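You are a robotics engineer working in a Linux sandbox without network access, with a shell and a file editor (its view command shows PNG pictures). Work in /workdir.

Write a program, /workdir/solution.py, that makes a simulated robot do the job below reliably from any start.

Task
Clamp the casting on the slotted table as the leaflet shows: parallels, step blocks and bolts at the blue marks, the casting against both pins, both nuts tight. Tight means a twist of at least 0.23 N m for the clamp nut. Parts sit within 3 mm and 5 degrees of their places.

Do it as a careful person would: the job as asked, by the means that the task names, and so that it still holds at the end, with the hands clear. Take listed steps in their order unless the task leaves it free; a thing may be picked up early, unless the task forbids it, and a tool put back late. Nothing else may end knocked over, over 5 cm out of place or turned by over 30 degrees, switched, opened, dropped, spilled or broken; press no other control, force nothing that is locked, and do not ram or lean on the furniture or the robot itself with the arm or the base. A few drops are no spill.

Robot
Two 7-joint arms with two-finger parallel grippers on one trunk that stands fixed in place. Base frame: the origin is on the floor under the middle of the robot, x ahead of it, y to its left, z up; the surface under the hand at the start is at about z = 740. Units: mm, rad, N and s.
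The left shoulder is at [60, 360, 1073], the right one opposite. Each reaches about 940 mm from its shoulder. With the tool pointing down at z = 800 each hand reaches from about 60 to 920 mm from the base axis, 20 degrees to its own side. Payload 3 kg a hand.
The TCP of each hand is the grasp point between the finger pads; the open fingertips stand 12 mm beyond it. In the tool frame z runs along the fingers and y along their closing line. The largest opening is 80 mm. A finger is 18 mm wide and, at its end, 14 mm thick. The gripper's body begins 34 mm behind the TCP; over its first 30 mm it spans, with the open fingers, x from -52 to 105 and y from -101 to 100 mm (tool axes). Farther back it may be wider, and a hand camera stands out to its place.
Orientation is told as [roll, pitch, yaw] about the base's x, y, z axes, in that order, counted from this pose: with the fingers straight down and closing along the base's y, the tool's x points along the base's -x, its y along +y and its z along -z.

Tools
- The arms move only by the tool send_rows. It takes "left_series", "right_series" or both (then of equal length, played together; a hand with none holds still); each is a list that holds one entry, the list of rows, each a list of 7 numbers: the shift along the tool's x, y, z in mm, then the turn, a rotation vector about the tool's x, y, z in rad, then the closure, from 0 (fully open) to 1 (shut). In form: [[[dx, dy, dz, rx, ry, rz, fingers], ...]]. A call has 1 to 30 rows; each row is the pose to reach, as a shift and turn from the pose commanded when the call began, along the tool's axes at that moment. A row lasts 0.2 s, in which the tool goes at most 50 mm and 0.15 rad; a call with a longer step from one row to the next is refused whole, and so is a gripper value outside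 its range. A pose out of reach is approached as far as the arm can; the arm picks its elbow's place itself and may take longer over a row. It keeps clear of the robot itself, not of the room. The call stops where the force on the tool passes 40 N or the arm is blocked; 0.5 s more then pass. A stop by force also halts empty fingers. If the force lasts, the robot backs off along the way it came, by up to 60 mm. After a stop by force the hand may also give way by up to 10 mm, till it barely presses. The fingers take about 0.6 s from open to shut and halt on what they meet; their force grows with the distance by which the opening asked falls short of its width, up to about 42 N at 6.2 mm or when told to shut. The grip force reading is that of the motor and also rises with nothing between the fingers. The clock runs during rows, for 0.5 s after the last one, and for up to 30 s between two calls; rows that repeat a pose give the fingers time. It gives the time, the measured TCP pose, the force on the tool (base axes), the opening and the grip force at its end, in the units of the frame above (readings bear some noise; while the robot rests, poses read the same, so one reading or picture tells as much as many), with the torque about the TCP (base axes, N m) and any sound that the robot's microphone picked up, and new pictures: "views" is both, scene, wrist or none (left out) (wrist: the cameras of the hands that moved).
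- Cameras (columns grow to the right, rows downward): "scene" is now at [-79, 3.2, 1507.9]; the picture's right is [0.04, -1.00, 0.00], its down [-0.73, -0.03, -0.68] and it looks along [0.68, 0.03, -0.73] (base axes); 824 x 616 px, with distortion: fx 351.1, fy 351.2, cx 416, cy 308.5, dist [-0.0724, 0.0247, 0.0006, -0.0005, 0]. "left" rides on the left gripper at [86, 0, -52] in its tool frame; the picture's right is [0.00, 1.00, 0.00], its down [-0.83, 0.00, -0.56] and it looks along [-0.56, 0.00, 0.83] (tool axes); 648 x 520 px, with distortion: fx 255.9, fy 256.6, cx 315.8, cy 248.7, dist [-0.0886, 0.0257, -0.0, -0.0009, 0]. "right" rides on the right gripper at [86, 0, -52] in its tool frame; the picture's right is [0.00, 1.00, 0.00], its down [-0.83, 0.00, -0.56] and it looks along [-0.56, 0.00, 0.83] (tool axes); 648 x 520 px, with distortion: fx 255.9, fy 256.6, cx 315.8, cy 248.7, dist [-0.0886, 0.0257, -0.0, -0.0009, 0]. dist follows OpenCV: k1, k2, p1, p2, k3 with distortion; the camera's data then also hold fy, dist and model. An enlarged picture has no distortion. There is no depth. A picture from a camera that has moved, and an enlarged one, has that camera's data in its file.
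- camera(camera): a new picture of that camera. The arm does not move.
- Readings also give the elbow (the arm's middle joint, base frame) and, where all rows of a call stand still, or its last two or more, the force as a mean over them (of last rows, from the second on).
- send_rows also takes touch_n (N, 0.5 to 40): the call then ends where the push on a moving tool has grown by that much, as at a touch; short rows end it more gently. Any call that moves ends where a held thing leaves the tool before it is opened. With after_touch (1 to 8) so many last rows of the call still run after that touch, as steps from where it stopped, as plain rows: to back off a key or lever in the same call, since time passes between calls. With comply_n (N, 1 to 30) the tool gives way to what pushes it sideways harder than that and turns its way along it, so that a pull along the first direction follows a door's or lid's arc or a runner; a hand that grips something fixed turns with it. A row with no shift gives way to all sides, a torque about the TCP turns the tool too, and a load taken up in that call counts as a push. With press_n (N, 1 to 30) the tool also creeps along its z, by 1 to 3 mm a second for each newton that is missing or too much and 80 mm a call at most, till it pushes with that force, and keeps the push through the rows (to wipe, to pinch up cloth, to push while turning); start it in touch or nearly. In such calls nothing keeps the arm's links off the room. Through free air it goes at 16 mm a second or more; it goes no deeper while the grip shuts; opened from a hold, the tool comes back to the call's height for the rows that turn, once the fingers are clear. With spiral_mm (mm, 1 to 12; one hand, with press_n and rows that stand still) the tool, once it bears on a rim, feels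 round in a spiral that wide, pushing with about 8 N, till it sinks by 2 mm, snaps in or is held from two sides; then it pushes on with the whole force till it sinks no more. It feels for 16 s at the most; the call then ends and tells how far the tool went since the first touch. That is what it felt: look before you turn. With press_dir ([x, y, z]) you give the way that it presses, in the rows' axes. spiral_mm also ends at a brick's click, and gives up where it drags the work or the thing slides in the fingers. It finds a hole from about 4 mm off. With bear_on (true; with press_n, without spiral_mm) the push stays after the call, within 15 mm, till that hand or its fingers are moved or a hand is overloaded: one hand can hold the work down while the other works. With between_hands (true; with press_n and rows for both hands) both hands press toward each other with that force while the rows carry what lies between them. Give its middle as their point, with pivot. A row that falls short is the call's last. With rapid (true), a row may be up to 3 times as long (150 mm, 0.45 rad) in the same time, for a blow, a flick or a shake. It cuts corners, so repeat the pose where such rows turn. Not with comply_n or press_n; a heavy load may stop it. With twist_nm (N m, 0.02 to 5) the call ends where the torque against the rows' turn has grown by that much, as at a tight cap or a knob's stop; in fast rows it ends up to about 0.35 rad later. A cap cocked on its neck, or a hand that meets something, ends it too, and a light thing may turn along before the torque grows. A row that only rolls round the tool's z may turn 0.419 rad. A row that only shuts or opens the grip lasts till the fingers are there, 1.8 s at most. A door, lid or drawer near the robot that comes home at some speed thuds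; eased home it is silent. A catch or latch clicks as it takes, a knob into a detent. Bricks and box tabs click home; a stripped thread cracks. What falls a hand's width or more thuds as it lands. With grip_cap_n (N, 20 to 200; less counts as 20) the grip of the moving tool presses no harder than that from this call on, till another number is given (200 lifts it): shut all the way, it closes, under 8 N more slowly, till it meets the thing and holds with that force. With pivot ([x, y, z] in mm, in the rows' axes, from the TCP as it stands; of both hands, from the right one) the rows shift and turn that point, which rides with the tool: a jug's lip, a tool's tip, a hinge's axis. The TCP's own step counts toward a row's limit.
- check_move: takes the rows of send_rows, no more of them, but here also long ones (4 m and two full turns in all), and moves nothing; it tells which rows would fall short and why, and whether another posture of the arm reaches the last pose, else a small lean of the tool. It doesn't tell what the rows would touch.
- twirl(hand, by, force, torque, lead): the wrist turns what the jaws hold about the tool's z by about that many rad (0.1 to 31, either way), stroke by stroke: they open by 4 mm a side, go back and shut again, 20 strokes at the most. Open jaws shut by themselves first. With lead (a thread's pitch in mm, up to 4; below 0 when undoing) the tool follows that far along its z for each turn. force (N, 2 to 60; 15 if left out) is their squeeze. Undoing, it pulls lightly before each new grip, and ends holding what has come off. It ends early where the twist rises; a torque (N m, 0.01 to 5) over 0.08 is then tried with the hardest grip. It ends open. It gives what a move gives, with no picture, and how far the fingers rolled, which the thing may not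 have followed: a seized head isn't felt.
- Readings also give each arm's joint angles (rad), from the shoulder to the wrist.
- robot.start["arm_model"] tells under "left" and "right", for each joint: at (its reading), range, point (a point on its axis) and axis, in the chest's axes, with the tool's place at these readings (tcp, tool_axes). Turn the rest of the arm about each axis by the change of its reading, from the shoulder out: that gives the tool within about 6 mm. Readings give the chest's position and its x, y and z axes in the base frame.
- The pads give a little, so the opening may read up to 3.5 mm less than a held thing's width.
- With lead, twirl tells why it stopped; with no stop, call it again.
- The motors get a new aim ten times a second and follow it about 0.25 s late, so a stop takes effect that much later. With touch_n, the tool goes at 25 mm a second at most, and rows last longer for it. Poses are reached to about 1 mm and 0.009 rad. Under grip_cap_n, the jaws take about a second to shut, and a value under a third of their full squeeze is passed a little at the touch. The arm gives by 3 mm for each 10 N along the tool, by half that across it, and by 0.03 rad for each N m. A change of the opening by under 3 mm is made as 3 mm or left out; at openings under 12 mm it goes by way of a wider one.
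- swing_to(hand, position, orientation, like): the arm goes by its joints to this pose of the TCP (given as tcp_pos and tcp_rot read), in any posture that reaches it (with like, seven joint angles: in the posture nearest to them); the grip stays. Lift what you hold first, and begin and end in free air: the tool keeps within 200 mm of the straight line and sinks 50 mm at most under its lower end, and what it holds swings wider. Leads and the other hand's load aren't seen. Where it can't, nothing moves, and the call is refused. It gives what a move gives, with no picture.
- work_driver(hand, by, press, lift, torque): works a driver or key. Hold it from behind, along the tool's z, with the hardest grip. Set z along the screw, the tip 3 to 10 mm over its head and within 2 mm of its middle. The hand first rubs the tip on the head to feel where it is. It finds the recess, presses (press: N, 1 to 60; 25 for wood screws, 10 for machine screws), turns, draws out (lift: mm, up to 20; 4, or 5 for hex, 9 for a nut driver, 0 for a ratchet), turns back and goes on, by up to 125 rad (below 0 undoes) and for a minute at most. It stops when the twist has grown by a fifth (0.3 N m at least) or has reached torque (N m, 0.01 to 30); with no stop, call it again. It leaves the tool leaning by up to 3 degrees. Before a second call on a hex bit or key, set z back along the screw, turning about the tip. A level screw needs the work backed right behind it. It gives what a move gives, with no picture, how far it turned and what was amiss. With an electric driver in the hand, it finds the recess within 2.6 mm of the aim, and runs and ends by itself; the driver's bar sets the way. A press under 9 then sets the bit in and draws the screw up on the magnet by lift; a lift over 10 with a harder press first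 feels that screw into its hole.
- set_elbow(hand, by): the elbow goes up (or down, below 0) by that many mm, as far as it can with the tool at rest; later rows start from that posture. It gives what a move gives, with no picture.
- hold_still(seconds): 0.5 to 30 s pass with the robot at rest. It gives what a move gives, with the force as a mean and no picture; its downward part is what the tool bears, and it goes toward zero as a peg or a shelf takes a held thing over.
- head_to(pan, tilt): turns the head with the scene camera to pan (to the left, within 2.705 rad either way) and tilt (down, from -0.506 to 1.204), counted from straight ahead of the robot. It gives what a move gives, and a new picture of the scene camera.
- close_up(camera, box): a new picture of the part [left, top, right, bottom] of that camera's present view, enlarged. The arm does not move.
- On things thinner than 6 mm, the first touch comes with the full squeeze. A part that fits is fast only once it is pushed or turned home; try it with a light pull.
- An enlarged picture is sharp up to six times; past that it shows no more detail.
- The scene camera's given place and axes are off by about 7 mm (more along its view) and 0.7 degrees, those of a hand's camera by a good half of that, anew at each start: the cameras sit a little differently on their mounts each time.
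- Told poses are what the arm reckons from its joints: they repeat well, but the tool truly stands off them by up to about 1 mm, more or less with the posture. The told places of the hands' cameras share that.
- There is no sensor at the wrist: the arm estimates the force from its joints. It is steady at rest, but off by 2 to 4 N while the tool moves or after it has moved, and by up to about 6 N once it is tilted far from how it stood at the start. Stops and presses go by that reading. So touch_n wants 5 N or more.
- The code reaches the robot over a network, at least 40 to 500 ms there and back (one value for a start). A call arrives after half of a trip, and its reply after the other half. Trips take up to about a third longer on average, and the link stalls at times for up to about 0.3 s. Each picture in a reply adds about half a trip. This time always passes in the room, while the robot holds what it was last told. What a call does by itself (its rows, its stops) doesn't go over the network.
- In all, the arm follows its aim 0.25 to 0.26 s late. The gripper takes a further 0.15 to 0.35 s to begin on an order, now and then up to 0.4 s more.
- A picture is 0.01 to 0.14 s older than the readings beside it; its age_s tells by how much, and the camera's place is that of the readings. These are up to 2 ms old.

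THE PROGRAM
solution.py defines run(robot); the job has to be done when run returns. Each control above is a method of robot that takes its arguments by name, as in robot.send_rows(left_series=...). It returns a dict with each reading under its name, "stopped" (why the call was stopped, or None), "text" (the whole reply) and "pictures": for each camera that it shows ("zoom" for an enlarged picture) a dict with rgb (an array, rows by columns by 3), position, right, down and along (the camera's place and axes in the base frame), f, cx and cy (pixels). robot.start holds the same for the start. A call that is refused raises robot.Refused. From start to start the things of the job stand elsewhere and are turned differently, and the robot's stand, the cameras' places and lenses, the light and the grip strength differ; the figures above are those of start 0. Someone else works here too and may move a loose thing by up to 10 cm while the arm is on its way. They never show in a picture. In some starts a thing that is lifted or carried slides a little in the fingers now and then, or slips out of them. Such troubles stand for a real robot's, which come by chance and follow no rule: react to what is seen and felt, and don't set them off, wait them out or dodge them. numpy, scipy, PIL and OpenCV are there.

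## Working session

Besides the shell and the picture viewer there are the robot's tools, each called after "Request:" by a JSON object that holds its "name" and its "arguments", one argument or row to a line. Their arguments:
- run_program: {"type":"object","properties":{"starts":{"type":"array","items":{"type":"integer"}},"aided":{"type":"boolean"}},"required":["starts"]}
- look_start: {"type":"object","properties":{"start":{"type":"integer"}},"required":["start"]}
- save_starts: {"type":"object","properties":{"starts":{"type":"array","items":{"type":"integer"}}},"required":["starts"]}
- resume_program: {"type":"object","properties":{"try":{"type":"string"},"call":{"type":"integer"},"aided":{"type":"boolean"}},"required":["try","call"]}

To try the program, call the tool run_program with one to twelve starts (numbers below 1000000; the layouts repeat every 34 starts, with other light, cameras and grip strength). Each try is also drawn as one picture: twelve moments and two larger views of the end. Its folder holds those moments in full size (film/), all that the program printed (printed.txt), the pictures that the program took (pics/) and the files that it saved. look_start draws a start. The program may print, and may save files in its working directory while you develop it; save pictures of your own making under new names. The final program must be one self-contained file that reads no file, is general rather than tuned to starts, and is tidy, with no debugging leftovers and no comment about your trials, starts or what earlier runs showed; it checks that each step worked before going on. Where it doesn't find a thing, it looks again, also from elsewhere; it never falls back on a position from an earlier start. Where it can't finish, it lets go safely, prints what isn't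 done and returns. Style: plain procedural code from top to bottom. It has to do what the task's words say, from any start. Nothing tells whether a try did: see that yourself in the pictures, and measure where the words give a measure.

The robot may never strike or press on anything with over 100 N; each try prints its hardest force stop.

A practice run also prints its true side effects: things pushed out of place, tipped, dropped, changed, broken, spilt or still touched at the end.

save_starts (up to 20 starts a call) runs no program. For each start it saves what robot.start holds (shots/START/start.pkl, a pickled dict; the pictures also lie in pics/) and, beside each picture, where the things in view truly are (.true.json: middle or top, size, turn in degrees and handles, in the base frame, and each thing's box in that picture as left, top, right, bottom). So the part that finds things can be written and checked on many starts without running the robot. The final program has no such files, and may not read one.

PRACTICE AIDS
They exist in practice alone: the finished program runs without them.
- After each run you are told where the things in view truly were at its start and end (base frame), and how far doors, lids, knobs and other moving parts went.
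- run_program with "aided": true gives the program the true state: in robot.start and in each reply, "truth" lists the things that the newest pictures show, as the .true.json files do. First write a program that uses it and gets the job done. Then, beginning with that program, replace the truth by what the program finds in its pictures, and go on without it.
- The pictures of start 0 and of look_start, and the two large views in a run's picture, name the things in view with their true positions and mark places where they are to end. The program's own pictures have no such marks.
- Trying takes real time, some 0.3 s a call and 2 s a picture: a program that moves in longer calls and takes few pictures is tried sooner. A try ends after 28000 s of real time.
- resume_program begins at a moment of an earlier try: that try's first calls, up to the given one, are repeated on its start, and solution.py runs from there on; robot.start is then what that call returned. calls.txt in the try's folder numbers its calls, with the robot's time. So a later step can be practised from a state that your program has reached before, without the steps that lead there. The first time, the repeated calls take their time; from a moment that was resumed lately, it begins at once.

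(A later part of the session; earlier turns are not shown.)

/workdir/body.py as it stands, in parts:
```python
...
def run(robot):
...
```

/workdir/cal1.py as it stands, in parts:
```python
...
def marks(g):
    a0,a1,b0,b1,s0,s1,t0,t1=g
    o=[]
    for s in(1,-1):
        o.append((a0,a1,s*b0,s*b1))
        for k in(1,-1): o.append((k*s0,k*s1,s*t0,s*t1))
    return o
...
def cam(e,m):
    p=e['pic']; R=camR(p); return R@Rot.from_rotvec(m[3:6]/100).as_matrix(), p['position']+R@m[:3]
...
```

View /workdir/m.png

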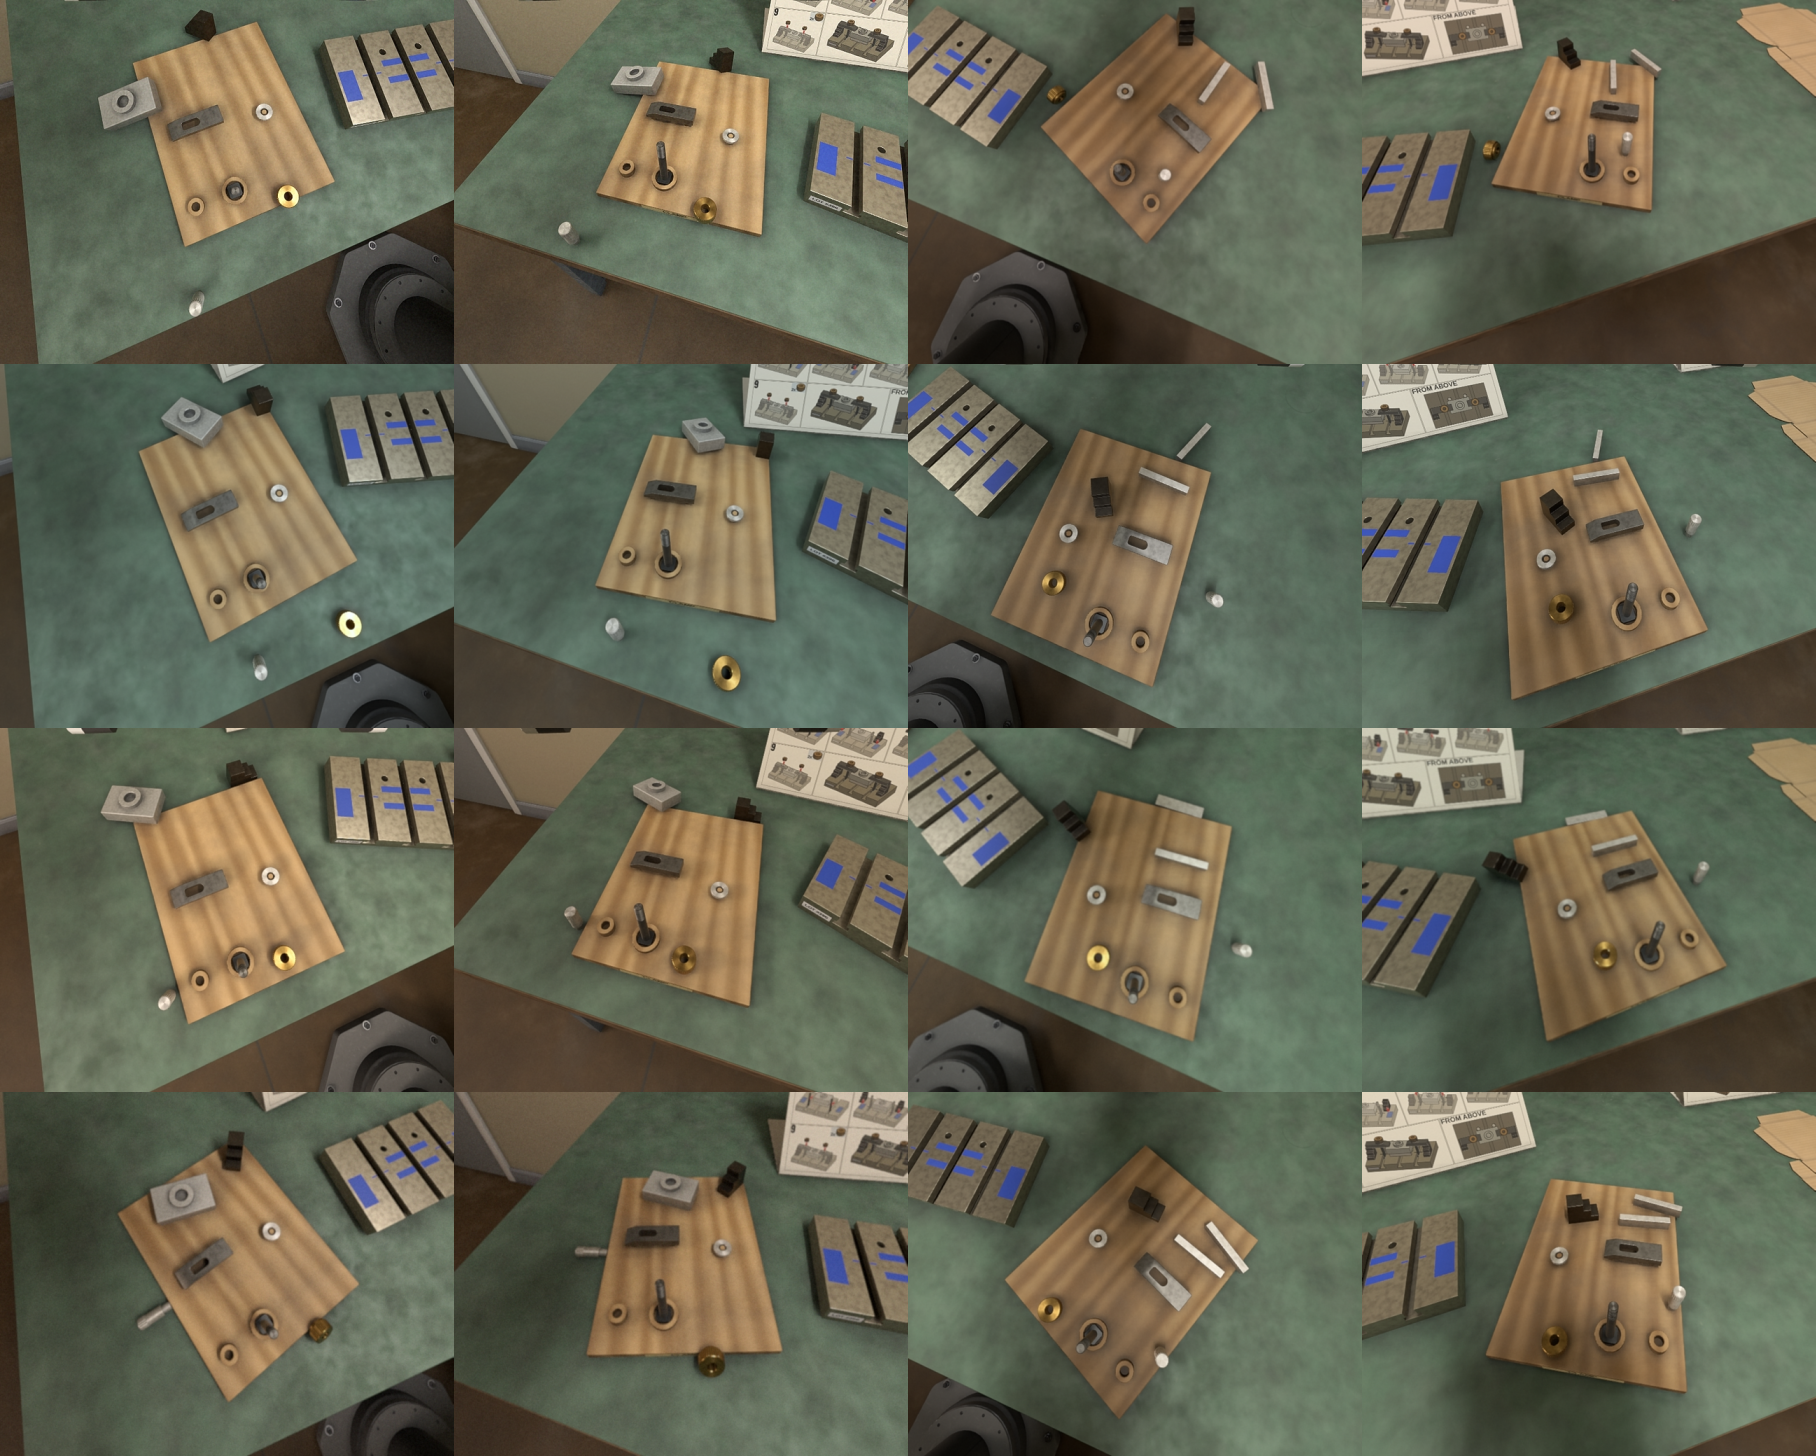

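```bash
cd /workdir; python3 - <<'EOF'
import pickle,cv2,numpy as np
rows=[]
for s,i in ((5,3),(8,4),(14,9),(15,8)):
    L=pickle.load(open(f'runs/005_start{s}/log.pkl','rb'))
    for k,e in enumerate(L):
        im=cv2.GaussianBlur(e['pic']['rgb'].astype(np.float32),(0,0),1.2); l=np.log(im+4); a=l[...,0]-l[...,1]; b=l[...,2]-l[...,1]
        m=a<np.percentile(a,15); w=a>.2
        if k in(0,1,3,4,5,8,9): print(s,k,'mat',np.median(a[m]).round(2),np.median(b[m]).round(2),np.median(im[m][:,1]).round(),end=' | ')
        if k==i:
            r=[cv2.applyColorMap(np.clip(x*255,0,255).astype(np.uint8),cv2.COLORMAP_TURBO) for x in((a+.4)/1,(b+1)/1.1,(l[...,1]-3)/2.6)]
            rows.append(np.hstack([cv2.resize(x[::-1,::-1],None,fx=.75,fy=.75,interpolation=cv2.INTER_AREA) for x in r]))
    print()
cv2.imwrite('m.png',np.vstack(rows[:3]))
EOF
```

```text
5 0 mat -0.18 -0.19 93.0 | 5 1 mat -0.17 -0.18 115.0 | 5 3 mat -0.15 -0.19 104.0 | 5 4 mat -0.16 -0.19 117.0 | 5 5 mat -0.14 -0.2 103.0 | 5 8 mat -0.13 -0.18 114.0 | 5 9 mat -0.14 -0.19 111.0 | 
8 0 mat -0.24 -0.14 99.0 | 8 1 mat -0.23 -0.13 107.0 | 8 3 mat -0.22 -0.14 95.0 | 8 4 mat -0.23 -0.14 98.0 | 8 5 mat -0.2 -0.17 95.0 | 8 8 mat -0.19 -0.16 101.0 | 8 9 mat -0.2 -0.17 108.0 | 
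14 0 mat -0.14 -0.23 103.0 | 14 1 mat -0.13 -0.22 108.0 | 14 3 mat -0.12 -0.22 107.0 | 14 4 mat -0.13 -0.23 97.0 | 14 5 mat -0.21 -0.2 101.0 | 14 8 mat -0.2 -0.2 111.0 | 14 9 mat -0.21 -0.21 100.0 | 
15 0 mat -0.15 -0.2 97.0 | 15 1 mat -0.14 -0.2 102.0 | 15 3 mat -0.12 -0.2 93.0 | 15 4 mat -0.13 -0.21 92.0 | 15 5 mat -0.17 -0.21 105.0 | 15 8 mat -0.15 -0.2 112.0 | 15 9 mat -0.16 -0.21 112.0 | 
```

View /workdir/m.png

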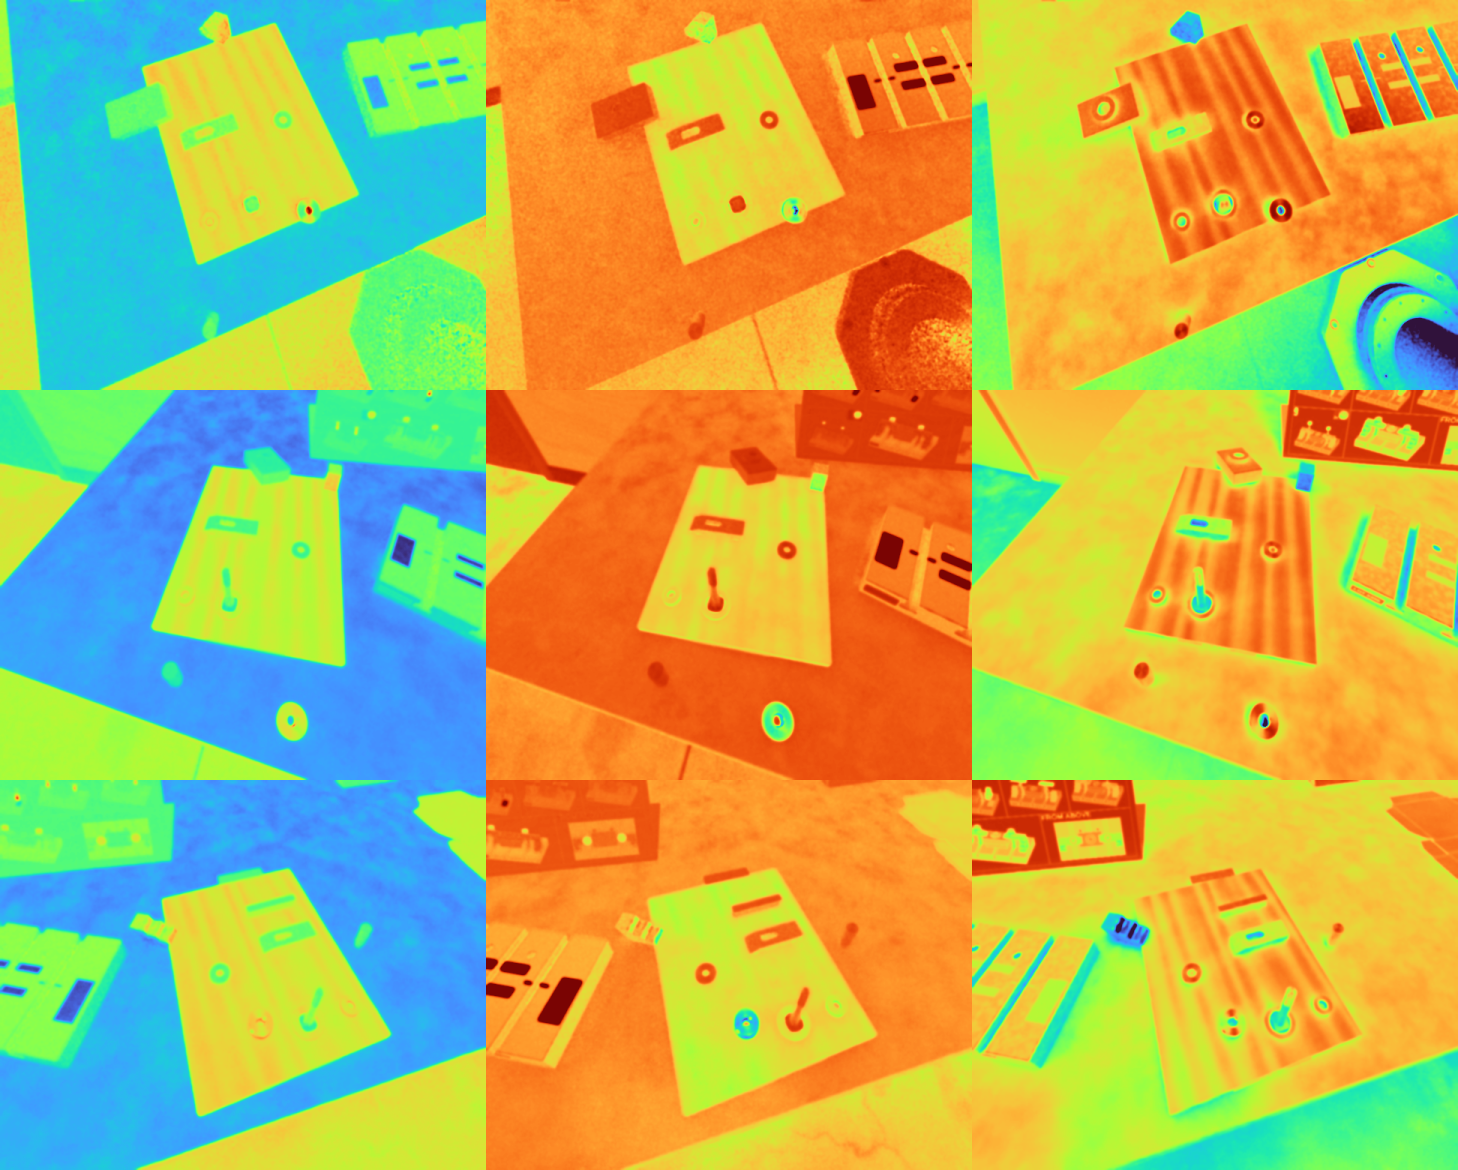

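```bash
mkdir -p /workdir/src; cd /workdir/src; cat > 10_shapes.py <<'EOF'
"""Clamp the casting on the slotted table, step by step as the leaflet shows.

The hand cameras are calibrated on the table's blue marks. Every part is found by
fitting its shape to the edges in the pictures, gripped where the hand has room,
measured again in the fingers, set in its place and checked there.
Units are mm, N and degrees; poses are 4 x 4 matrices.
"""
import re
from types import SimpleNamespace as Record

import cv2
import numpy as np
from numpy.linalg import inv, norm
from scipy.optimize import least_squares
from scipy.spatial import ConvexHull
from scipy.spatial.transform import Rotation

cv2.setNumThreads(1)

BENCH_Z = 740.0
HANDS = {"left": 1, "right": -1}
UP = np.array([0.0, 0.0, 1.0])

job = Record()      # what is known of the robot and the bench; run() fills it


class Trouble(Exception):
    """A step did not work out."""


# ---------------------------------------------------------------- poses

def pose_of(position=(0, 0, 0), axes=np.eye(3)):
    pose = np.eye(4)
    pose[:3, :3], pose[:3, 3] = axes, position
    return pose


def shift(x=0.0, y=0.0, z=0.0):
    return pose_of((x, y, z))


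def turn(axis, degrees):
    """A turn about 'x', 'y', 'z' or a unit vector."""
    if isinstance(axis, str):
        axis = np.eye(3)["xyz".index(axis)]
    return pose_of(axes=cv2.Rodrigues(np.radians(degrees) * np.asarray(axis, float))[0])


def apply(pose, points):
    return np.asarray(points, float) @ pose[:3, :3].T + pose[:3, 3]


def turned_about(pose, point, rotation):
    return shift(*point) @ rotation @ shift(*-np.asarray(point)) @ pose


def unit(vectors):
    return vectors / np.maximum(norm(vectors, axis=-1, keepdims=True), 1e-9)


def angle_between(a, b):
    return np.degrees(np.arctan2(norm(np.cross(a, b), axis=-1), np.sum(a * b, -1)))


def bearing(vector):
    return np.degrees(np.arctan2(vector[..., 1], vector[..., 0]))


def wrap(degrees, period=360.0):
    return (degrees + period / 2) % period - period / 2


def aligning(a, b):
    """The shortest turn that takes direction a to direction b."""
    return turn(unit(np.cross(a, b)), angle_between(a, b))


def ramp(value, low, high):
    return np.clip((value - low) / (high - low), 0, 1)


# ---------------------------------------------------------------- shapes

def box(x0, x1, y0, y1, z0, z1):
    return np.array([[x, y, z] for x in (x0, x1) for y in (y0, y1) for z in (z0, z1)], float)


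def arc(radius, z, x=0.0, y=0.0, start=0, end=360, steps=24):
    angles = np.radians(np.linspace(start, end, steps + 1))
    return np.c_[x + radius * np.cos(angles), y + radius * np.sin(angles), np.full(steps + 1, z)]


def lathe(*profile, x=0.0, y=0.0, steps=24):
    """A round body from (radius, z) pairs."""
    return np.vstack([arc(radius, z, x, y, steps=steps)[:-1] for radius, z in profile])


def slab(outline, y0, y1):
    """An outline in x and z, drawn out along y."""
    return np.array([[x, y, z] for x, z in outline for y in (y0, y1)], float)


def rectangle(x0, x1, y0, y1, z):
    return np.array([[x0, y0, z], [x1, y0, z], [x1, y1, z], [x0, y1, z], [x0, y0, z]], float)


def make_shape(pieces, lines=(), spacing=2.0):
    """A solid of convex pieces, with points along its edges.

    lines are (polyline, face normal) pairs: rims of holes and painted marks.
    Soft edges lie on round faces and show only where they form the outline.
    """
    hulls = [ConvexHull(piece) for piece in pieces]
    planes = [np.unique(hull.equations.round(5), axis=0) for hull in hulls]
    edges = []
    for index, hull in enumerate(hulls):
        normals = hull.equations[:, :3]
        for face, neighbours in enumerate(hull.neighbors):
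            for corner, other in enumerate(neighbours):
                if other > face and normals[face] @ normals[other] < 0.9999:
                    a, b = hull.points[np.delete(hull.simplices[face], corner)]
                    edges.append((a, b, normals[face], normals[other], index))
    for line, normal in lines:
        edges += [(a, b, normal, normal, -1) for a, b in zip(line, line[1:])]
    rows = []
    for a, b, first, second, index in edges:
        count = max(1, int(norm(b - a) / spacing))
        rows += [np.r_[a + (b - a) * (k + 0.5) / count, unit(b - a), first, second, norm(b - a) / count, index]
                 for k in range(count)]
    rows = np.array(rows)
    for index, faces in enumerate(planes):
        seam = (rows[:, :3] @ faces[:, :3].T + faces[:, 3]).max(1) < 0.02
        rows = rows[~seam | (rows[:, 13] == index) | (rows[:, 13] < 0)]
    corners = np.vstack(pieces)
    centre = (corners.min(0) + corners.max(0)) / 2
    return Record(pieces=pieces, planes=planes, corners=corners, centre=centre,
                  radius=norm(corners - centre, axis=1).max(), points=rows[:, :3], tangents=rows[:, 3:6],
                  first=rows[:, 6:9], second=rows[:, 9:12], lengths=rows[:, 12],
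                  soft=(np.sum(rows[:, 6:9] * rows[:, 9:12], 1) > 0.94) & (rows[:, 13] >= 0))


# The slotted table: origin in the middle of its top, x along the slots toward the pin holes.
BLUE_MARKS = [(x0, x1, *sorted((side * y0, side * y1))) for side in (1, -1)
              for x0, x1, y0, y1 in ((-36, 12, 87, 111), (9, 19, 7, 38), (-19, -9, 7, 38))]
TABLE = make_shape(
    [box(-70, 70, -115, 115, -32, -19)]
    + [box(-70, 70, y0, y1, -11.5, 0) for y0, y1 in ((-115, -66), (-54, -6), (6, 54), (66, 115))]
    + [box(-70, 70, y0, y1, -19, -11.5) for y0, y1 in ((-115, -69.7), (-50.3, -9.7), (9.7, 50.3), (69.7, 115))],
    [(rectangle(*mark, 0.2), UP) for mark in BLUE_MARKS]
    + [(arc(5.4, 0, 33, y, steps=16), UP) for y in (30, -30)], spacing=3.0)

# The parts stand upright on their origins.
SHAPES = {
    "parallel": make_shape([box(-37.9, 37.9, -4.9, 4.9, 0.1, 17.9)]),
    "pin": make_shape([lathe((7, 12.3), (7.2, 45.3), (6.5, 46)), lathe((4.3, 0), (5, 0.8), (5, 12.3))]),
    "casting": make_shape([box(-41.7, 41.7, -25.7, 25.7, 0.4, 23.5), lathe((16.8, 23.5), (16.8, 32.8))],
                          [(arc(8.9, 32.8), UP)]),
    "bolt": make_shape([np.array([[a * u, b * v, z] for a in (1, -1) for b in (1, -1)
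                                  for u, v in ((8.8, 6.8), (6.8, 8.8)) for z in (0.1, 5.9)]),
                        lathe((4.9, 5.9), (4.9, 86), (4, 87))]),
    "block": make_shape([box(0, 23.9, -11.9, 11.9, 0.1, 41.9), box(-12, 0, -11.9, 11.9, 0.1, 27.9),
                         box(-23.9, -12, -11.9, 11.9, 0.1, 13.9)]),
    "strap": make_shape([slab([(38.9, 0.1), (38.9, 12.9), (-25.5, 12.9), (-38.9, 5.8), (-38.9, 0.1)], -12.9, 12.9)],
                        [(np.vstack([arc(5.8, z, 1.4, 0, -90, 90, 8), arc(5.8, z, -14.2, 0, 90, 270, 8),
                                     [[1.4, -5.8, z]]]), normal) for z, normal in ((12.9, UP), (0.1, -UP))]),
    "washer": make_shape([lathe((12.4, 0.3), (12.4, 4.7), steps=32)], [(arc(5.4, 4.5), UP), (arc(5.4, 0.5), -UP)]),
    "nut": make_shape([lathe((14.2, 3.7), (14.2, 15.7), steps=32), lathe((11.9, 0.1), (11.9, 3.7), steps=32)],
                      [(arc(5.2, 15.8), UP), (arc(5.2, 0.1), -UP)]),
}
EOF
cat > 20_vision.py <<'EOF'


# ---------------------------------------------------------------- pictures

def make_view(picture, hand, tool=None, opening=80.0):
    """A picture without distortion, with its camera and its colour channels."""
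    rgb, f, cx, cy = picture["rgb"], picture["f"], picture["cx"], picture["cy"]
    if "dist" in picture:
        lens = np.array([[f, 0, cx], [0, picture["fy"], cy], [0, 0, 1]])
        rgb = cv2.undistort(rgb, lens, np.array(picture["dist"], float), None,
                            np.array([[f, 0, cx], [0, f, cy], [0, 0, 1]]))
    axes = Rotation.from_matrix(np.c_[picture["right"], picture["down"], picture["along"]]).as_matrix()
    told = pose_of(picture["position"], axes)
    red, green, blue = cv2.split(np.log(cv2.GaussianBlur(rgb.astype(np.float32), (0, 0), 1.0) + 4))
    warmth, blueness = red - green, blue - green
    level = np.exp(green / 2) / 10
    return Record(hand=hand, told=told, camera=told @ job.mount_error.get(hand, np.eye(4)), tool=tool,
                  opening=opening, f=f, middle=np.array([cx, cy]), size=np.array(rgb.shape[1::-1]),
                  warmth=warmth, blueness=blueness, light=green,
                  contrast=cv2.merge([2 * level, 1.5 * level * warmth, 1.2 * level * blueness]))


def project(view, points):
    seen = (points - view.camera[:3, 3]) @ view.camera[:3, :3]
    return seen[..., :2] / np.maximum(seen[..., 2:], 1.0) * view.f + view.middle


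def sight_lines(view, pixels):
    flat = (pixels - view.middle) / view.f
    return np.concatenate([flat, np.ones_like(flat[..., :1])], -1) @ view.camera[:3, :3].T


def onto_level(view, pixels, z):
    rays, eye = sight_lines(view, pixels), view.camera[:3, 3]
    return eye + rays * (z - eye[2]) / np.minimum(rays[..., 2:], -1e-3)


def pixels_per_mm(view, point):
    return view.f / max((point - view.camera[:3, 3]) @ view.camera[:3, 2], 20.0)


def in_picture(view, pixels, border=2):
    return np.all((pixels > border) & (pixels < view.size - 1 - border), -1)


def sample(image, pixels, outside=0.0):
    return cv2.remap(image, pixels.astype(np.float32), None, cv2.INTER_LINEAR, borderValue=outside)


def silhouette(view, things):
    """The pixels covered by (shape, pose) pairs."""
    mask = np.zeros(view.size[::-1], np.uint8)
    for shape, pose in things:
        for piece in shape.pieces:
            pixels = np.clip(project(view, apply(pose, piece)), -8000, 8000)
            cv2.fillConvexPoly(mask, cv2.convexHull(np.int32(pixels * 8)), 1, cv2.LINE_8, 3)
    return mask


def grown(mask, pixels):
    """A mask grown, or shrunk, by so many pixels."""
    side = 2 * int(round(abs(pixels))) + 1
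    kernel = cv2.getStructuringElement(cv2.MORPH_ELLIPSE, (side, side))
    return (cv2.dilate if pixels > 0 else cv2.erode)(mask, kernel)


# ---------------------------------------------------------------- fitting shapes to edges

def hidden_by(shape, points, eye, margin=-0.1):
    """Which points the shape hides from the eye (all in the shape's frame)."""
    hidden = np.zeros(len(points), bool)
    near = norm(np.cross(shape.centre - eye, unit(eye - points)), axis=1) < shape.radius + 2
    if near.any():
        for faces in shape.planes:
            height = points[near] @ faces[:, :3].T + faces[:, 3] - margin
            slope = (eye - points[near]) @ faces[:, :3].T + 1e-9
            cut = -height / slope
            hidden[near] |= np.where(slope < 0, cut, 0).max(1) < np.where(slope > 0, cut, 1).min(1)
    return hidden


def visible_edges(shape, pose, view, others=()):
    """The edge points that a view shows: their numbers, pixels, directions and outline sides."""
    eye = apply(inv(pose), view.camera[:3, 3])
    first = np.sum((eye - shape.points) * shape.first, 1) > 0
    second = np.sum((eye - shape.points) * shape.second, 1) > 0
    seen = np.flatnonzero((first != second) | (first & ~shape.soft))
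    seen = seen[~hidden_by(shape, shape.points[seen], eye)]
    seen = seen[in_picture(view, project(view, apply(pose, shape.points[seen])), 4)]
    for other, other_pose, margin in others:
        frame = inv(other_pose) @ pose
        seen = seen[~hidden_by(other, apply(frame, shape.points[seen]), apply(frame, eye), margin)]
    points = shape.points[seen]
    pixels = project(view, apply(pose, points))
    along = unit(project(view, apply(pose, points + 0.1 * shape.tangents[seen])) - pixels)
    across = along[:, ::-1] * [1, -1]
    outward = project(view, apply(pose, points + 0.1 * (shape.first + shape.second)[seen])) - pixels
    across *= np.where(np.sum(across * outward, 1) < 0, -1, 1)[:, None]
    return seen, pixels, along, across, (first != second)[seen]


def measure_edges(shape, pose, view, reach, others=()):
    """Look for the picture's edges within reach of the shape's.

    Each one found gives a plane through the camera in which the shape's point must lie.
    """
    seen, pixels, along, across, outline = visible_edges(shape, pose, view, others)
    if len(seen) < 5:
        return None
    scale = pixels_per_mm(view, apply(pose, shape.centre))
    span = max(reach * scale, 2.0)
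    offsets = np.arange(-np.ceil(span) - 2, np.ceil(span) + 2.1, 0.5)
    line = pixels[:, None] + across[:, None] * offsets[:, None]
    profile = sum(sample(view.contrast, np.clip(line + k * max(1.0, 0.4 * scale) * along[:, None], 0, view.size - 1))
                  for k in (-2, -1, 0, 1, 2)) / 5
    slope, offsets = norm(profile[:, 6:] - profile[:, :-6], axis=2), offsets[3:-3]
    before, here, after = slope[:, :-2], slope[:, 1:-1], slope[:, 2:]
    appeal = np.sqrt(np.minimum(here, 0.5)) * np.exp(-0.7 * (offsets[1:-1] / span) ** 2)
    appeal *= (here >= before) & (here > after)
    best = np.arange(len(seen)), appeal.argmax(1)
    bend = np.minimum(before[best] - 2 * here[best] + after[best], -1e-6)
    offset = offsets[1:-1][best[1]] + 0.25 * np.clip((before[best] - after[best]) / bend, -2, 2)
    found = pixels + across * offset[:, None]
    normals = unit(np.cross(sight_lines(view, found), sight_lines(view, found + along)))
    strength = ramp(here[best], 0.025, 0.09) * (appeal[best] > 0)
    return Record(view=view, points=shape.points[seen], normals=normals, strength=strength, outline=outline,
                  lengths=shape.lengths[seen], blur=0.12 + 0.45 / scale)


def misses(edges, pose):
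    return np.sum((apply(pose, edges.points) - edges.view.camera[:3, 3]) * edges.normals, 1)


def fit_shape(shape, pose, views, reaches=(4, 2.5, 1.5, 1), leeway=(5, 5, 5, 10, 10, 10), frame=np.eye(3),
              others=lambda view: ()):
    """Move a shape onto the edges in the views; gives its pose and the share of edges that agree.

    leeway is how far it may plausibly shift (mm) and turn (degrees) along the frame's axes.
    """
    axes = np.kron(np.eye(2), frame)
    prior = axes @ np.diag(1 / np.r_[leeway[:3], np.radians(leeway[3:])] ** 2) @ axes.T
    moved, found = np.zeros(6), []
    for reach in reaches:
        found = [measure_edges(shape, pose, view, reach, others(view)) for view in views]
        found = [edges for edges in found if edges]
        for width in (0.6, 0.4, 0.25):
            centre = apply(pose, shape.centre)
            matrix, vector = prior.copy(), -prior @ moved
            for edges in found:
                miss = misses(edges, pose)
                weight = edges.strength * np.minimum(edges.lengths, 2) / (edges.blur ** 2 * 12)
                weight = weight / (1 + (miss / max(width * reach, 1.5 * edges.blur)) ** 2) ** 2
                rows = np.c_[edges.normals, np.cross(apply(pose, edges.points) - centre, edges.normals)]
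                matrix += rows.T @ (rows * weight[:, None])
                vector -= rows.T @ (weight * miss)
            step = np.linalg.solve(matrix, vector)
            pose = shift(*step[:3]) @ turned_about(pose, centre, pose_of(axes=cv2.Rodrigues(step[3:])[0]))
            moved += step
    agreed = total = 0.0
    for edges in found:
        weight = edges.lengths * np.where(edges.outline, 1.0, 0.5)
        agreed += np.sum(weight * edges.strength * np.exp(-0.5 * (misses(edges, pose) / (2 * edges.blur)) ** 2))
        total += weight.sum()
    return pose, agreed / (total + 10)


# ---------------------------------------------------------------- the slotted table

def table_from_marks(view):
    """The table's rough pose from the pattern of blue marks, and how well the pattern matches."""
    cell, corner = 2.0, np.array([300.0, -450.0])
    x, y = np.mgrid[0:350, 0:450] * cell + corner[:, None, None]
    tint = view.blueness - view.warmth
    blue = ramp(tint - np.median(tint), 0.45, 0.65).astype(np.float32)
    floor = sample(blue, project(view, np.dstack([x, y, np.full_like(x, BENCH_Z + 32)])))
    floor = cv2.GaussianBlur(floor, (0, 0), 1.0)
    best = (0.0, None)
    for yaw in np.arange(-60, 60.1, 1.5):
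        pattern = np.zeros((131, 131), np.float32)
        for mark in BLUE_MARKS:
            outline = apply(turn("z", yaw), rectangle(*mark, 0))[:, 1::-1] / cell + 65
            cv2.fillConvexPoly(pattern, np.int32(outline * 8), 1.0, cv2.LINE_8, 3)
        match = cv2.matchTemplate(floor, pattern - 0.3 * (1 - pattern), cv2.TM_CCORR) / pattern.sum()
        _, score, _, (column, row) = cv2.minMaxLoc(match)
        if score > best[0]:
            best = score, shift(*(corner + (np.array([row, column]) + 65) * cell), BENCH_Z + 32) @ turn("z", yaw)
    return best[1], best[0]


def calibrate_cameras(views):
    """Find each hand camera's error of mounting and the table's pose from views of the table."""
    found, tables = [], []
    for view in views:
        table, score = table_from_marks(view)
        if score > 0.3:
            table, share = fit_shape(TABLE, table, [view], (5, 3, 2, 1.5, 1), (8, 8, 8, 1, 1, 2), others=in_the_way)
            if share > 0.3:
                found.append(measure_edges(TABLE, table, view, 1.0, in_the_way(view)))
                tables.append(table)
    if any(sum(edges.view.hand == hand for edges in found) < 2 for hand in HANDS):
        return False

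    def unpack(values):
        errors = {hand: pose_of(six[:3], cv2.Rodrigues(np.radians(six[3:]))[0])
                  for hand, six in zip(HANDS, values[:12].reshape(2, 6))}
        return errors, shift(*values[12:15]) @ turn("z", values[15])

    def residuals(values):
        errors, table = unpack(values)
        rows = [values[:12] / np.tile([4, 4, 4, 0.6, 0.6, 0.6], 2) * 0.5, [3 * (values[14] - BENCH_Z - 32)]]
        for edges in found:
            seen = apply(inv(edges.view.told @ errors[edges.view.hand]) @ table, edges.points)
            rows.append(np.sum(seen * (edges.normals @ edges.view.camera[:3, :3]), 1) * edges.strength)
        return np.concatenate(rows)

    guess = np.r_[np.zeros(12), tables[0][:2, 3], BENCH_Z + 32, bearing(tables[0][:3, 0])]
    guess = least_squares(residuals, guess).x
    job.mount_error, job.table = unpack(least_squares(residuals, guess, loss="soft_l1", f_scale=0.3).x)
    for view in views:
        view.camera = view.told @ job.mount_error[view.hand]
    return True
EOF
cd ..; cat > t1.py <<'EOF'
import pickle,time,sys,glob
exec(open('src/10_shapes.py').read()+open('src/20_vision.py').read())
np.set_printoptions(precision=2,suppress=True,linewidth=160)
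def in_the_way(v): return ()
for s in (5,8,14,15):
    L=pickle.load(open(f'runs/005_start{s}/log.pkl','rb')); job.mount_error={}
    st=pickle.load(open(f'shots/{s}/start.pkl','rb')); t=time.time()
    T,sc=table_from_marks(make_view(st['pictures']['scene'],'scene')); print(s,'scene',T[:3,3],bearing(T[:3,0]),sc,time.time()-t)
    V=[make_view(e['pic'],e['hand']) for e in L if e['tag']=='table']; t=time.time()
    print(calibrate_cameras(V),time.time()-t,job.table[:3,3],bearing(job.table[:3,0]),[(t['centre'],t['yaw']+90) for t in L[0]['read'].get('truth',st.get('truth',[])) if t['name']=='slotted table'])
    for h,m in job.mount_error.items(): print('  ',h,m[:3,3],np.degrees(cv2.Rodrigues(m[:3,:3])[0].T))
    for v in V:
        P,q=fit_shape(TABLE,job.table,[v],(1.5,1),(1,1,1,.01,.01,1)); print('     ',P[:3,3]-job.table[:3,3],round(bearing(P[:3,0])-bearing(job.table[:3,0]),2),round(q,2))
EOF
python3 t1.py
```

```text
5 scene [606.  70. 772.] -10.5 0.5771090388298035 0.13064169883728027
True 0.8374412059783936 [621.57  73.91 772.63] -10.195173641813549 [([621.0, 74.0, 756.0], -10.0)]
   left [-1.38  3.79  0.4 ] [[ 0.12 -0.38  0.35]]
   right [-2.43  2.74 -3.48] [[ 0.29 -0.2   0.42]]
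      [ 0.08 -0.07  0.1 ] -0.03 0.94
      [ 0.45 -0.07 -0.29] -0.02 0.93
      [-0.03 -0.22  0.16] -0.0 0.91
      [-0.3   0.03  0.07] 0.07 0.9
      [-0.17 -0.05  0.01] 0.02 0.92
      [-0.08  0.45 -0.32] -0.02 0.93
8 scene [744. -96. 772.] -16.5 0.5097140073776245 0.11610651016235352
True 0.8435947895050049 [759.11 -83.51 771.59] -16.392715543921362 [([759.0, -84.0, 756.0], -16.0)]
   left [-0.46  1.7   2.94] [[0.42 0.15 0.17]]
   right [ 2.82  3.56 -2.44] [[-0.11  0.12 -0.46]]
      [ 0.11 -0.03 -0.28] -0.01 0.91
      [0.12 0.24 0.47] 0.03 0.91
      [ 0.2  -0.12  0.03] -0.02 0.91
      [0.   0.03 0.09] 0.02 0.92
      [-0.13 -0.09 -0.1 ] 0.03 0.92
      [-0.16  0.07 -0.04] -0.06 0.93
14 scene [742. -14. 772.] -24.000000000000004 0.6422726511955261 0.10223603248596191
True 0.8125369548797607 [737.17 -18.6  772.91] -24.50008302091867 [([738.0, -19.0, 756.0], -24.0)]
   left [ 1.15  5.44 -1.81] [[ 0.01 -0.54  0.62]]
   right [2.86 4.52 2.12] [[-0.26 -0.04  0.06]]
      [ 0.16 -0.11  0.  ] -0.06 0.91
      [ 1.   -0.44  0.1 ] -0.01 0.93
      [-0.25 -0.24 -0.03] 0.01 0.9
      [-0.08  0.05 -0.11] 0.05 0.85
      [-0.2   0.2  -0.16] 0.04 0.89
      [0.25 0.46 0.13] -0.03 0.88
15 scene [690.   8. 772.] 4.5 0.4841631352901459 0.09811615943908691
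True 0.782707929611206 [683.52  16.15 770.5 ] 4.812161287561522 [([683.0, 16.0, 756.0], 5.0)]
   left [ 2.53 -6.83  3.58] [[-0.34 -0.06 -0.79]]
   right [-1.37  0.57  8.49] [[ 0.04  0.08 -0.18]]
      [0.19 0.16 0.3 ] 0.02 0.85
      [-0.09  0.37 -0.1 ] -0.02 0.86
      [ 0.15 -0.03  0.15] 0.02 0.88
      [-0.1   0.03 -0.18] 0.02 0.93
      [ 0.04 -0.25  0.1 ] -0.03 0.9
      [-0.48  0.02  0.02] -0.04 0.9
```

```bash
cd /workdir; sed -i 's/\[3 \* (values\[14\] - BENCH_Z - 32)\]/[40 * (values[14] - BENCH_Z - 32)]/' src/20_vision.py; cat > t2.py <<'EOF'
import pickle,time,sys,glob
exec(open('src/10_shapes.py').read()+open('src/20_vision.py').read())
np.set_printoptions(precision=2,suppress=True,linewidth=160)
def in_the_way(v): return ()
for s in (5,8,14,15):
    L=pickle.load(open(f'runs/005_start{s}/log.pkl','rb')); job.mount_error={}
    V=[make_view(e['pic'],e['hand']) for e in L if e['tag']=='table']
    calibrate_cameras(V)
    for v in V:
        P,q=fit_shape(TABLE,job.table,[v],(2,1.5,1),(5,5,5,5,5,5)); e=measure_edges(TABLE,P,v,1.)
        n=e.normals@v.camera[:3,:3]; C=inv(v.camera)@P
        def res(x):
            p=apply(C,e.points); c=p.mean(0); p=(p-c)@cv2.Rodrigues(x[3:6]/100)[0].T+c+x[:3]; p[:,:2]*=1+x[6]/100
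            return (p*n).sum(1)*e.strength
        r=least_squares(res,np.zeros(7),loss='soft_l1',f_scale=.2); print(s,v.hand,r.x[6].round(2),end=' | ')
    print()
# tray
    v=make_view(L[3]['pic'],'left'); m=(v.warmth>np.percentile(v.warmth,10)+.36).astype(np.uint8); m=cv2.morphologyEx(m,cv2.MORPH_CLOSE,np.ones((5,5)))
    n,lab=cv2.connectedComponents(m); ys,xs=np.nonzero(lab==np.bincount(lab[200:320,260:400][m[200:320,260:400]>0]).argmax()); r=cv2.minAreaRect(np.float32(onto_level(v,np.c_[xs,ys].astype(float),752)[:,:2])); print('tray',r)
    tr=L[0]['read'].get('truth') or pickle.load(open(f'shots/{s}/start.pkl','rb'))['truth']
    for t in pickle.load(open(f'shots/{s}/start.pkl','rb'))['truth']:
        if t['name'] in('tee bolt','strap clamp','clamp washer') and t['centre'][1]>job.table[1,3]: print('   ',t['name'],apply(turn('z',-(t['yaw']+90)),np.r_[np.array(t['centre'][:2])-r[0],0]))
EOF
python3 t2.py
```

```text
5 left -0.24 | 5 left -0.52 | 5 left -0.15 | 5 right 0.29 | 5 right -0.21 | 5 right -0.37 | 
tray ((579.6856079101562, 400.53240966796875), (137.0313262939453, 42.07987594604492), 8.171942710876465)Traceback (most recent call last):
  File "/workdir/t2.py", line 21, in <module>
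    for t in pickle.load(open(f'shots/{s}/start.pkl','rb'))['truth']:
             ~~~~~~~~~~~~~~~~~~~~~~~~~~~~~~~~~~~~~~~~~~~~~~^^^^^^^^^
KeyError: 'truth'
```

```bash
cd /workdir; cat > devutil.py <<'EOF'
import json,glob
NAMES={'aluminium casting':'casting','clamp nut':'nut','clamp washer':'washer','slotted table':'table','steel parallel':'parallel','step block':'block','stop pin':'pin','strap clamp':'strap','tee bolt':'bolt'}
def true_things(s):
    d={}
    for f in glob.glob(f'/workdir/shots/{s%34}/pics/*.true.json'):
        for t in json.load(open(f))['things']: d[(t['name'],tuple(t['centre']))]=dict(t,kind=NAMES[t['name']])
    return list(d.values())
EOF
python3 - <<'EOF'
s=open('/workdir/t2.py').read()
s=s.replace("np.percentile(v.warmth,10)+.36","np.percentile(v.warmth,30)+.3").replace("    tr=L[0]['read'].get('truth') or pickle.load(open(f'shots/{s}/start.pkl','rb'))['truth']\n","").replace("pickle.load(open(f'shots/{s}/start.pkl','rb'))['truth']","true_things(s)").replace("import pickle,","from devutil import *\nimport pickle,")
s=s.replace("v=make_view(L[3]['pic'],'left')","v=make_view(L[4]['pic'],'left')")
open('/workdir/t2.py','w').write(s)
EOF
python3 t2.py
python3 - <<'EOF'
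import os; os.chdir('/workdir')
from meas import *
e=V('tee bolt')[0]; R,c=cal1.cam(e,M['right']); p=e['pic']
def bp(u,v,z):
    uv=(647-(u-648),519-(v-520)); d=R@np.array([(uv[0]-p['cx'])/p['f'],(uv[1]-p['cy'])/p['f'],1]); return c+d*(z+.5-c[2])/d[2]
for z in(758,760,762): print(z,bp(915,912,z),bp(1065,912,z),bp(1180,893,z),bp(1277,893,z),bp(1228,890,z))
print(bp(990,977,752),bp(1228,956,752))
EOF
```

```text
5 left -0.24 | 5 left -0.52 | 5 left -0.15 | 5 right 0.29 | 5 right -0.21 | 5 right -0.37 | 
tray ((679.4530639648438, 363.81085205078125), (343.77801513671875, 218.04766845703125), 0.48570188879966736)
    tee bolt [-129.01   26.44    0.  ]
    strap clamp [-24.64  46.63   0.  ]
    clamp washer [-44.4  -54.04   0.  ]
8 left -0.14 | 8 left -0.57 | 8 left -0.15 | 8 right 0.03 | 8 right -0.18 | 8 right -0.45 | 
tray ((763.5221557617188, 198.1004180908203), (300.3062744140625, 224.29449462890625), 4.747478485107422)
    tee bolt [-106.46   28.29    0.  ]
    strap clamp [-1.24 49.19  0.  ]
    clamp washer [-21.09 -51.46   0.  ]
14 left -0.09 | 14 left -0.42 | 14 left 0.08 | 14 right 0.0 | 14 right -0.18 | 14 right 0.18 | 
tray ((738.825927734375, 281.8904724121094), (219.77206420898438, 323.12860107421875), 89.92941284179688)
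    tee bolt [-118.83   24.11    0.  ]
    strap clamp [-13.83  45.11   0.  ]
    clamp washer [-33.83 -54.89   0.  ]
15 left -0.22 | 15 left 0.35 | 15 left 0.15 | 15 right 0.03 | 15 right -0.03 | 15 right -0.68 | 
tray ((659.3349609375, 318.492431640625), (333.32012939453125, 223.135009765625), 16.08628273010254)
    tee bolt [-105.87   27.67    0.  ]
    strap clamp [-0.7  46.75  0.  ]
    clamp washer [-20.95 -53.71   0.  ]
758 [ 549.05 -223.11  758.5 ] [ 549.15 -257.78  758.5 ] [ 555.22 -285.14  758.5 ] [ 555.28 -307.9   758.5 ] [ 556.22 -296.57  758.5 ]
760 [ 547.23 -223.28  760.5 ] [ 547.33 -257.58  760.5 ] [ 553.33 -284.64  760.5 ] [ 553.39 -307.15  760.5 ] [ 554.32 -295.95  760.5 ]
762 [ 545.41 -223.46  762.5 ] [ 545.5  -257.37  762.5 ] [ 551.44 -284.14  762.5 ] [ 551.5  -306.41  762.5 ] [ 552.42 -295.33  762.5 ]
[ 534.96 -240.43  752.5 ] [ 541.22 -294.87  752.5 ]
```

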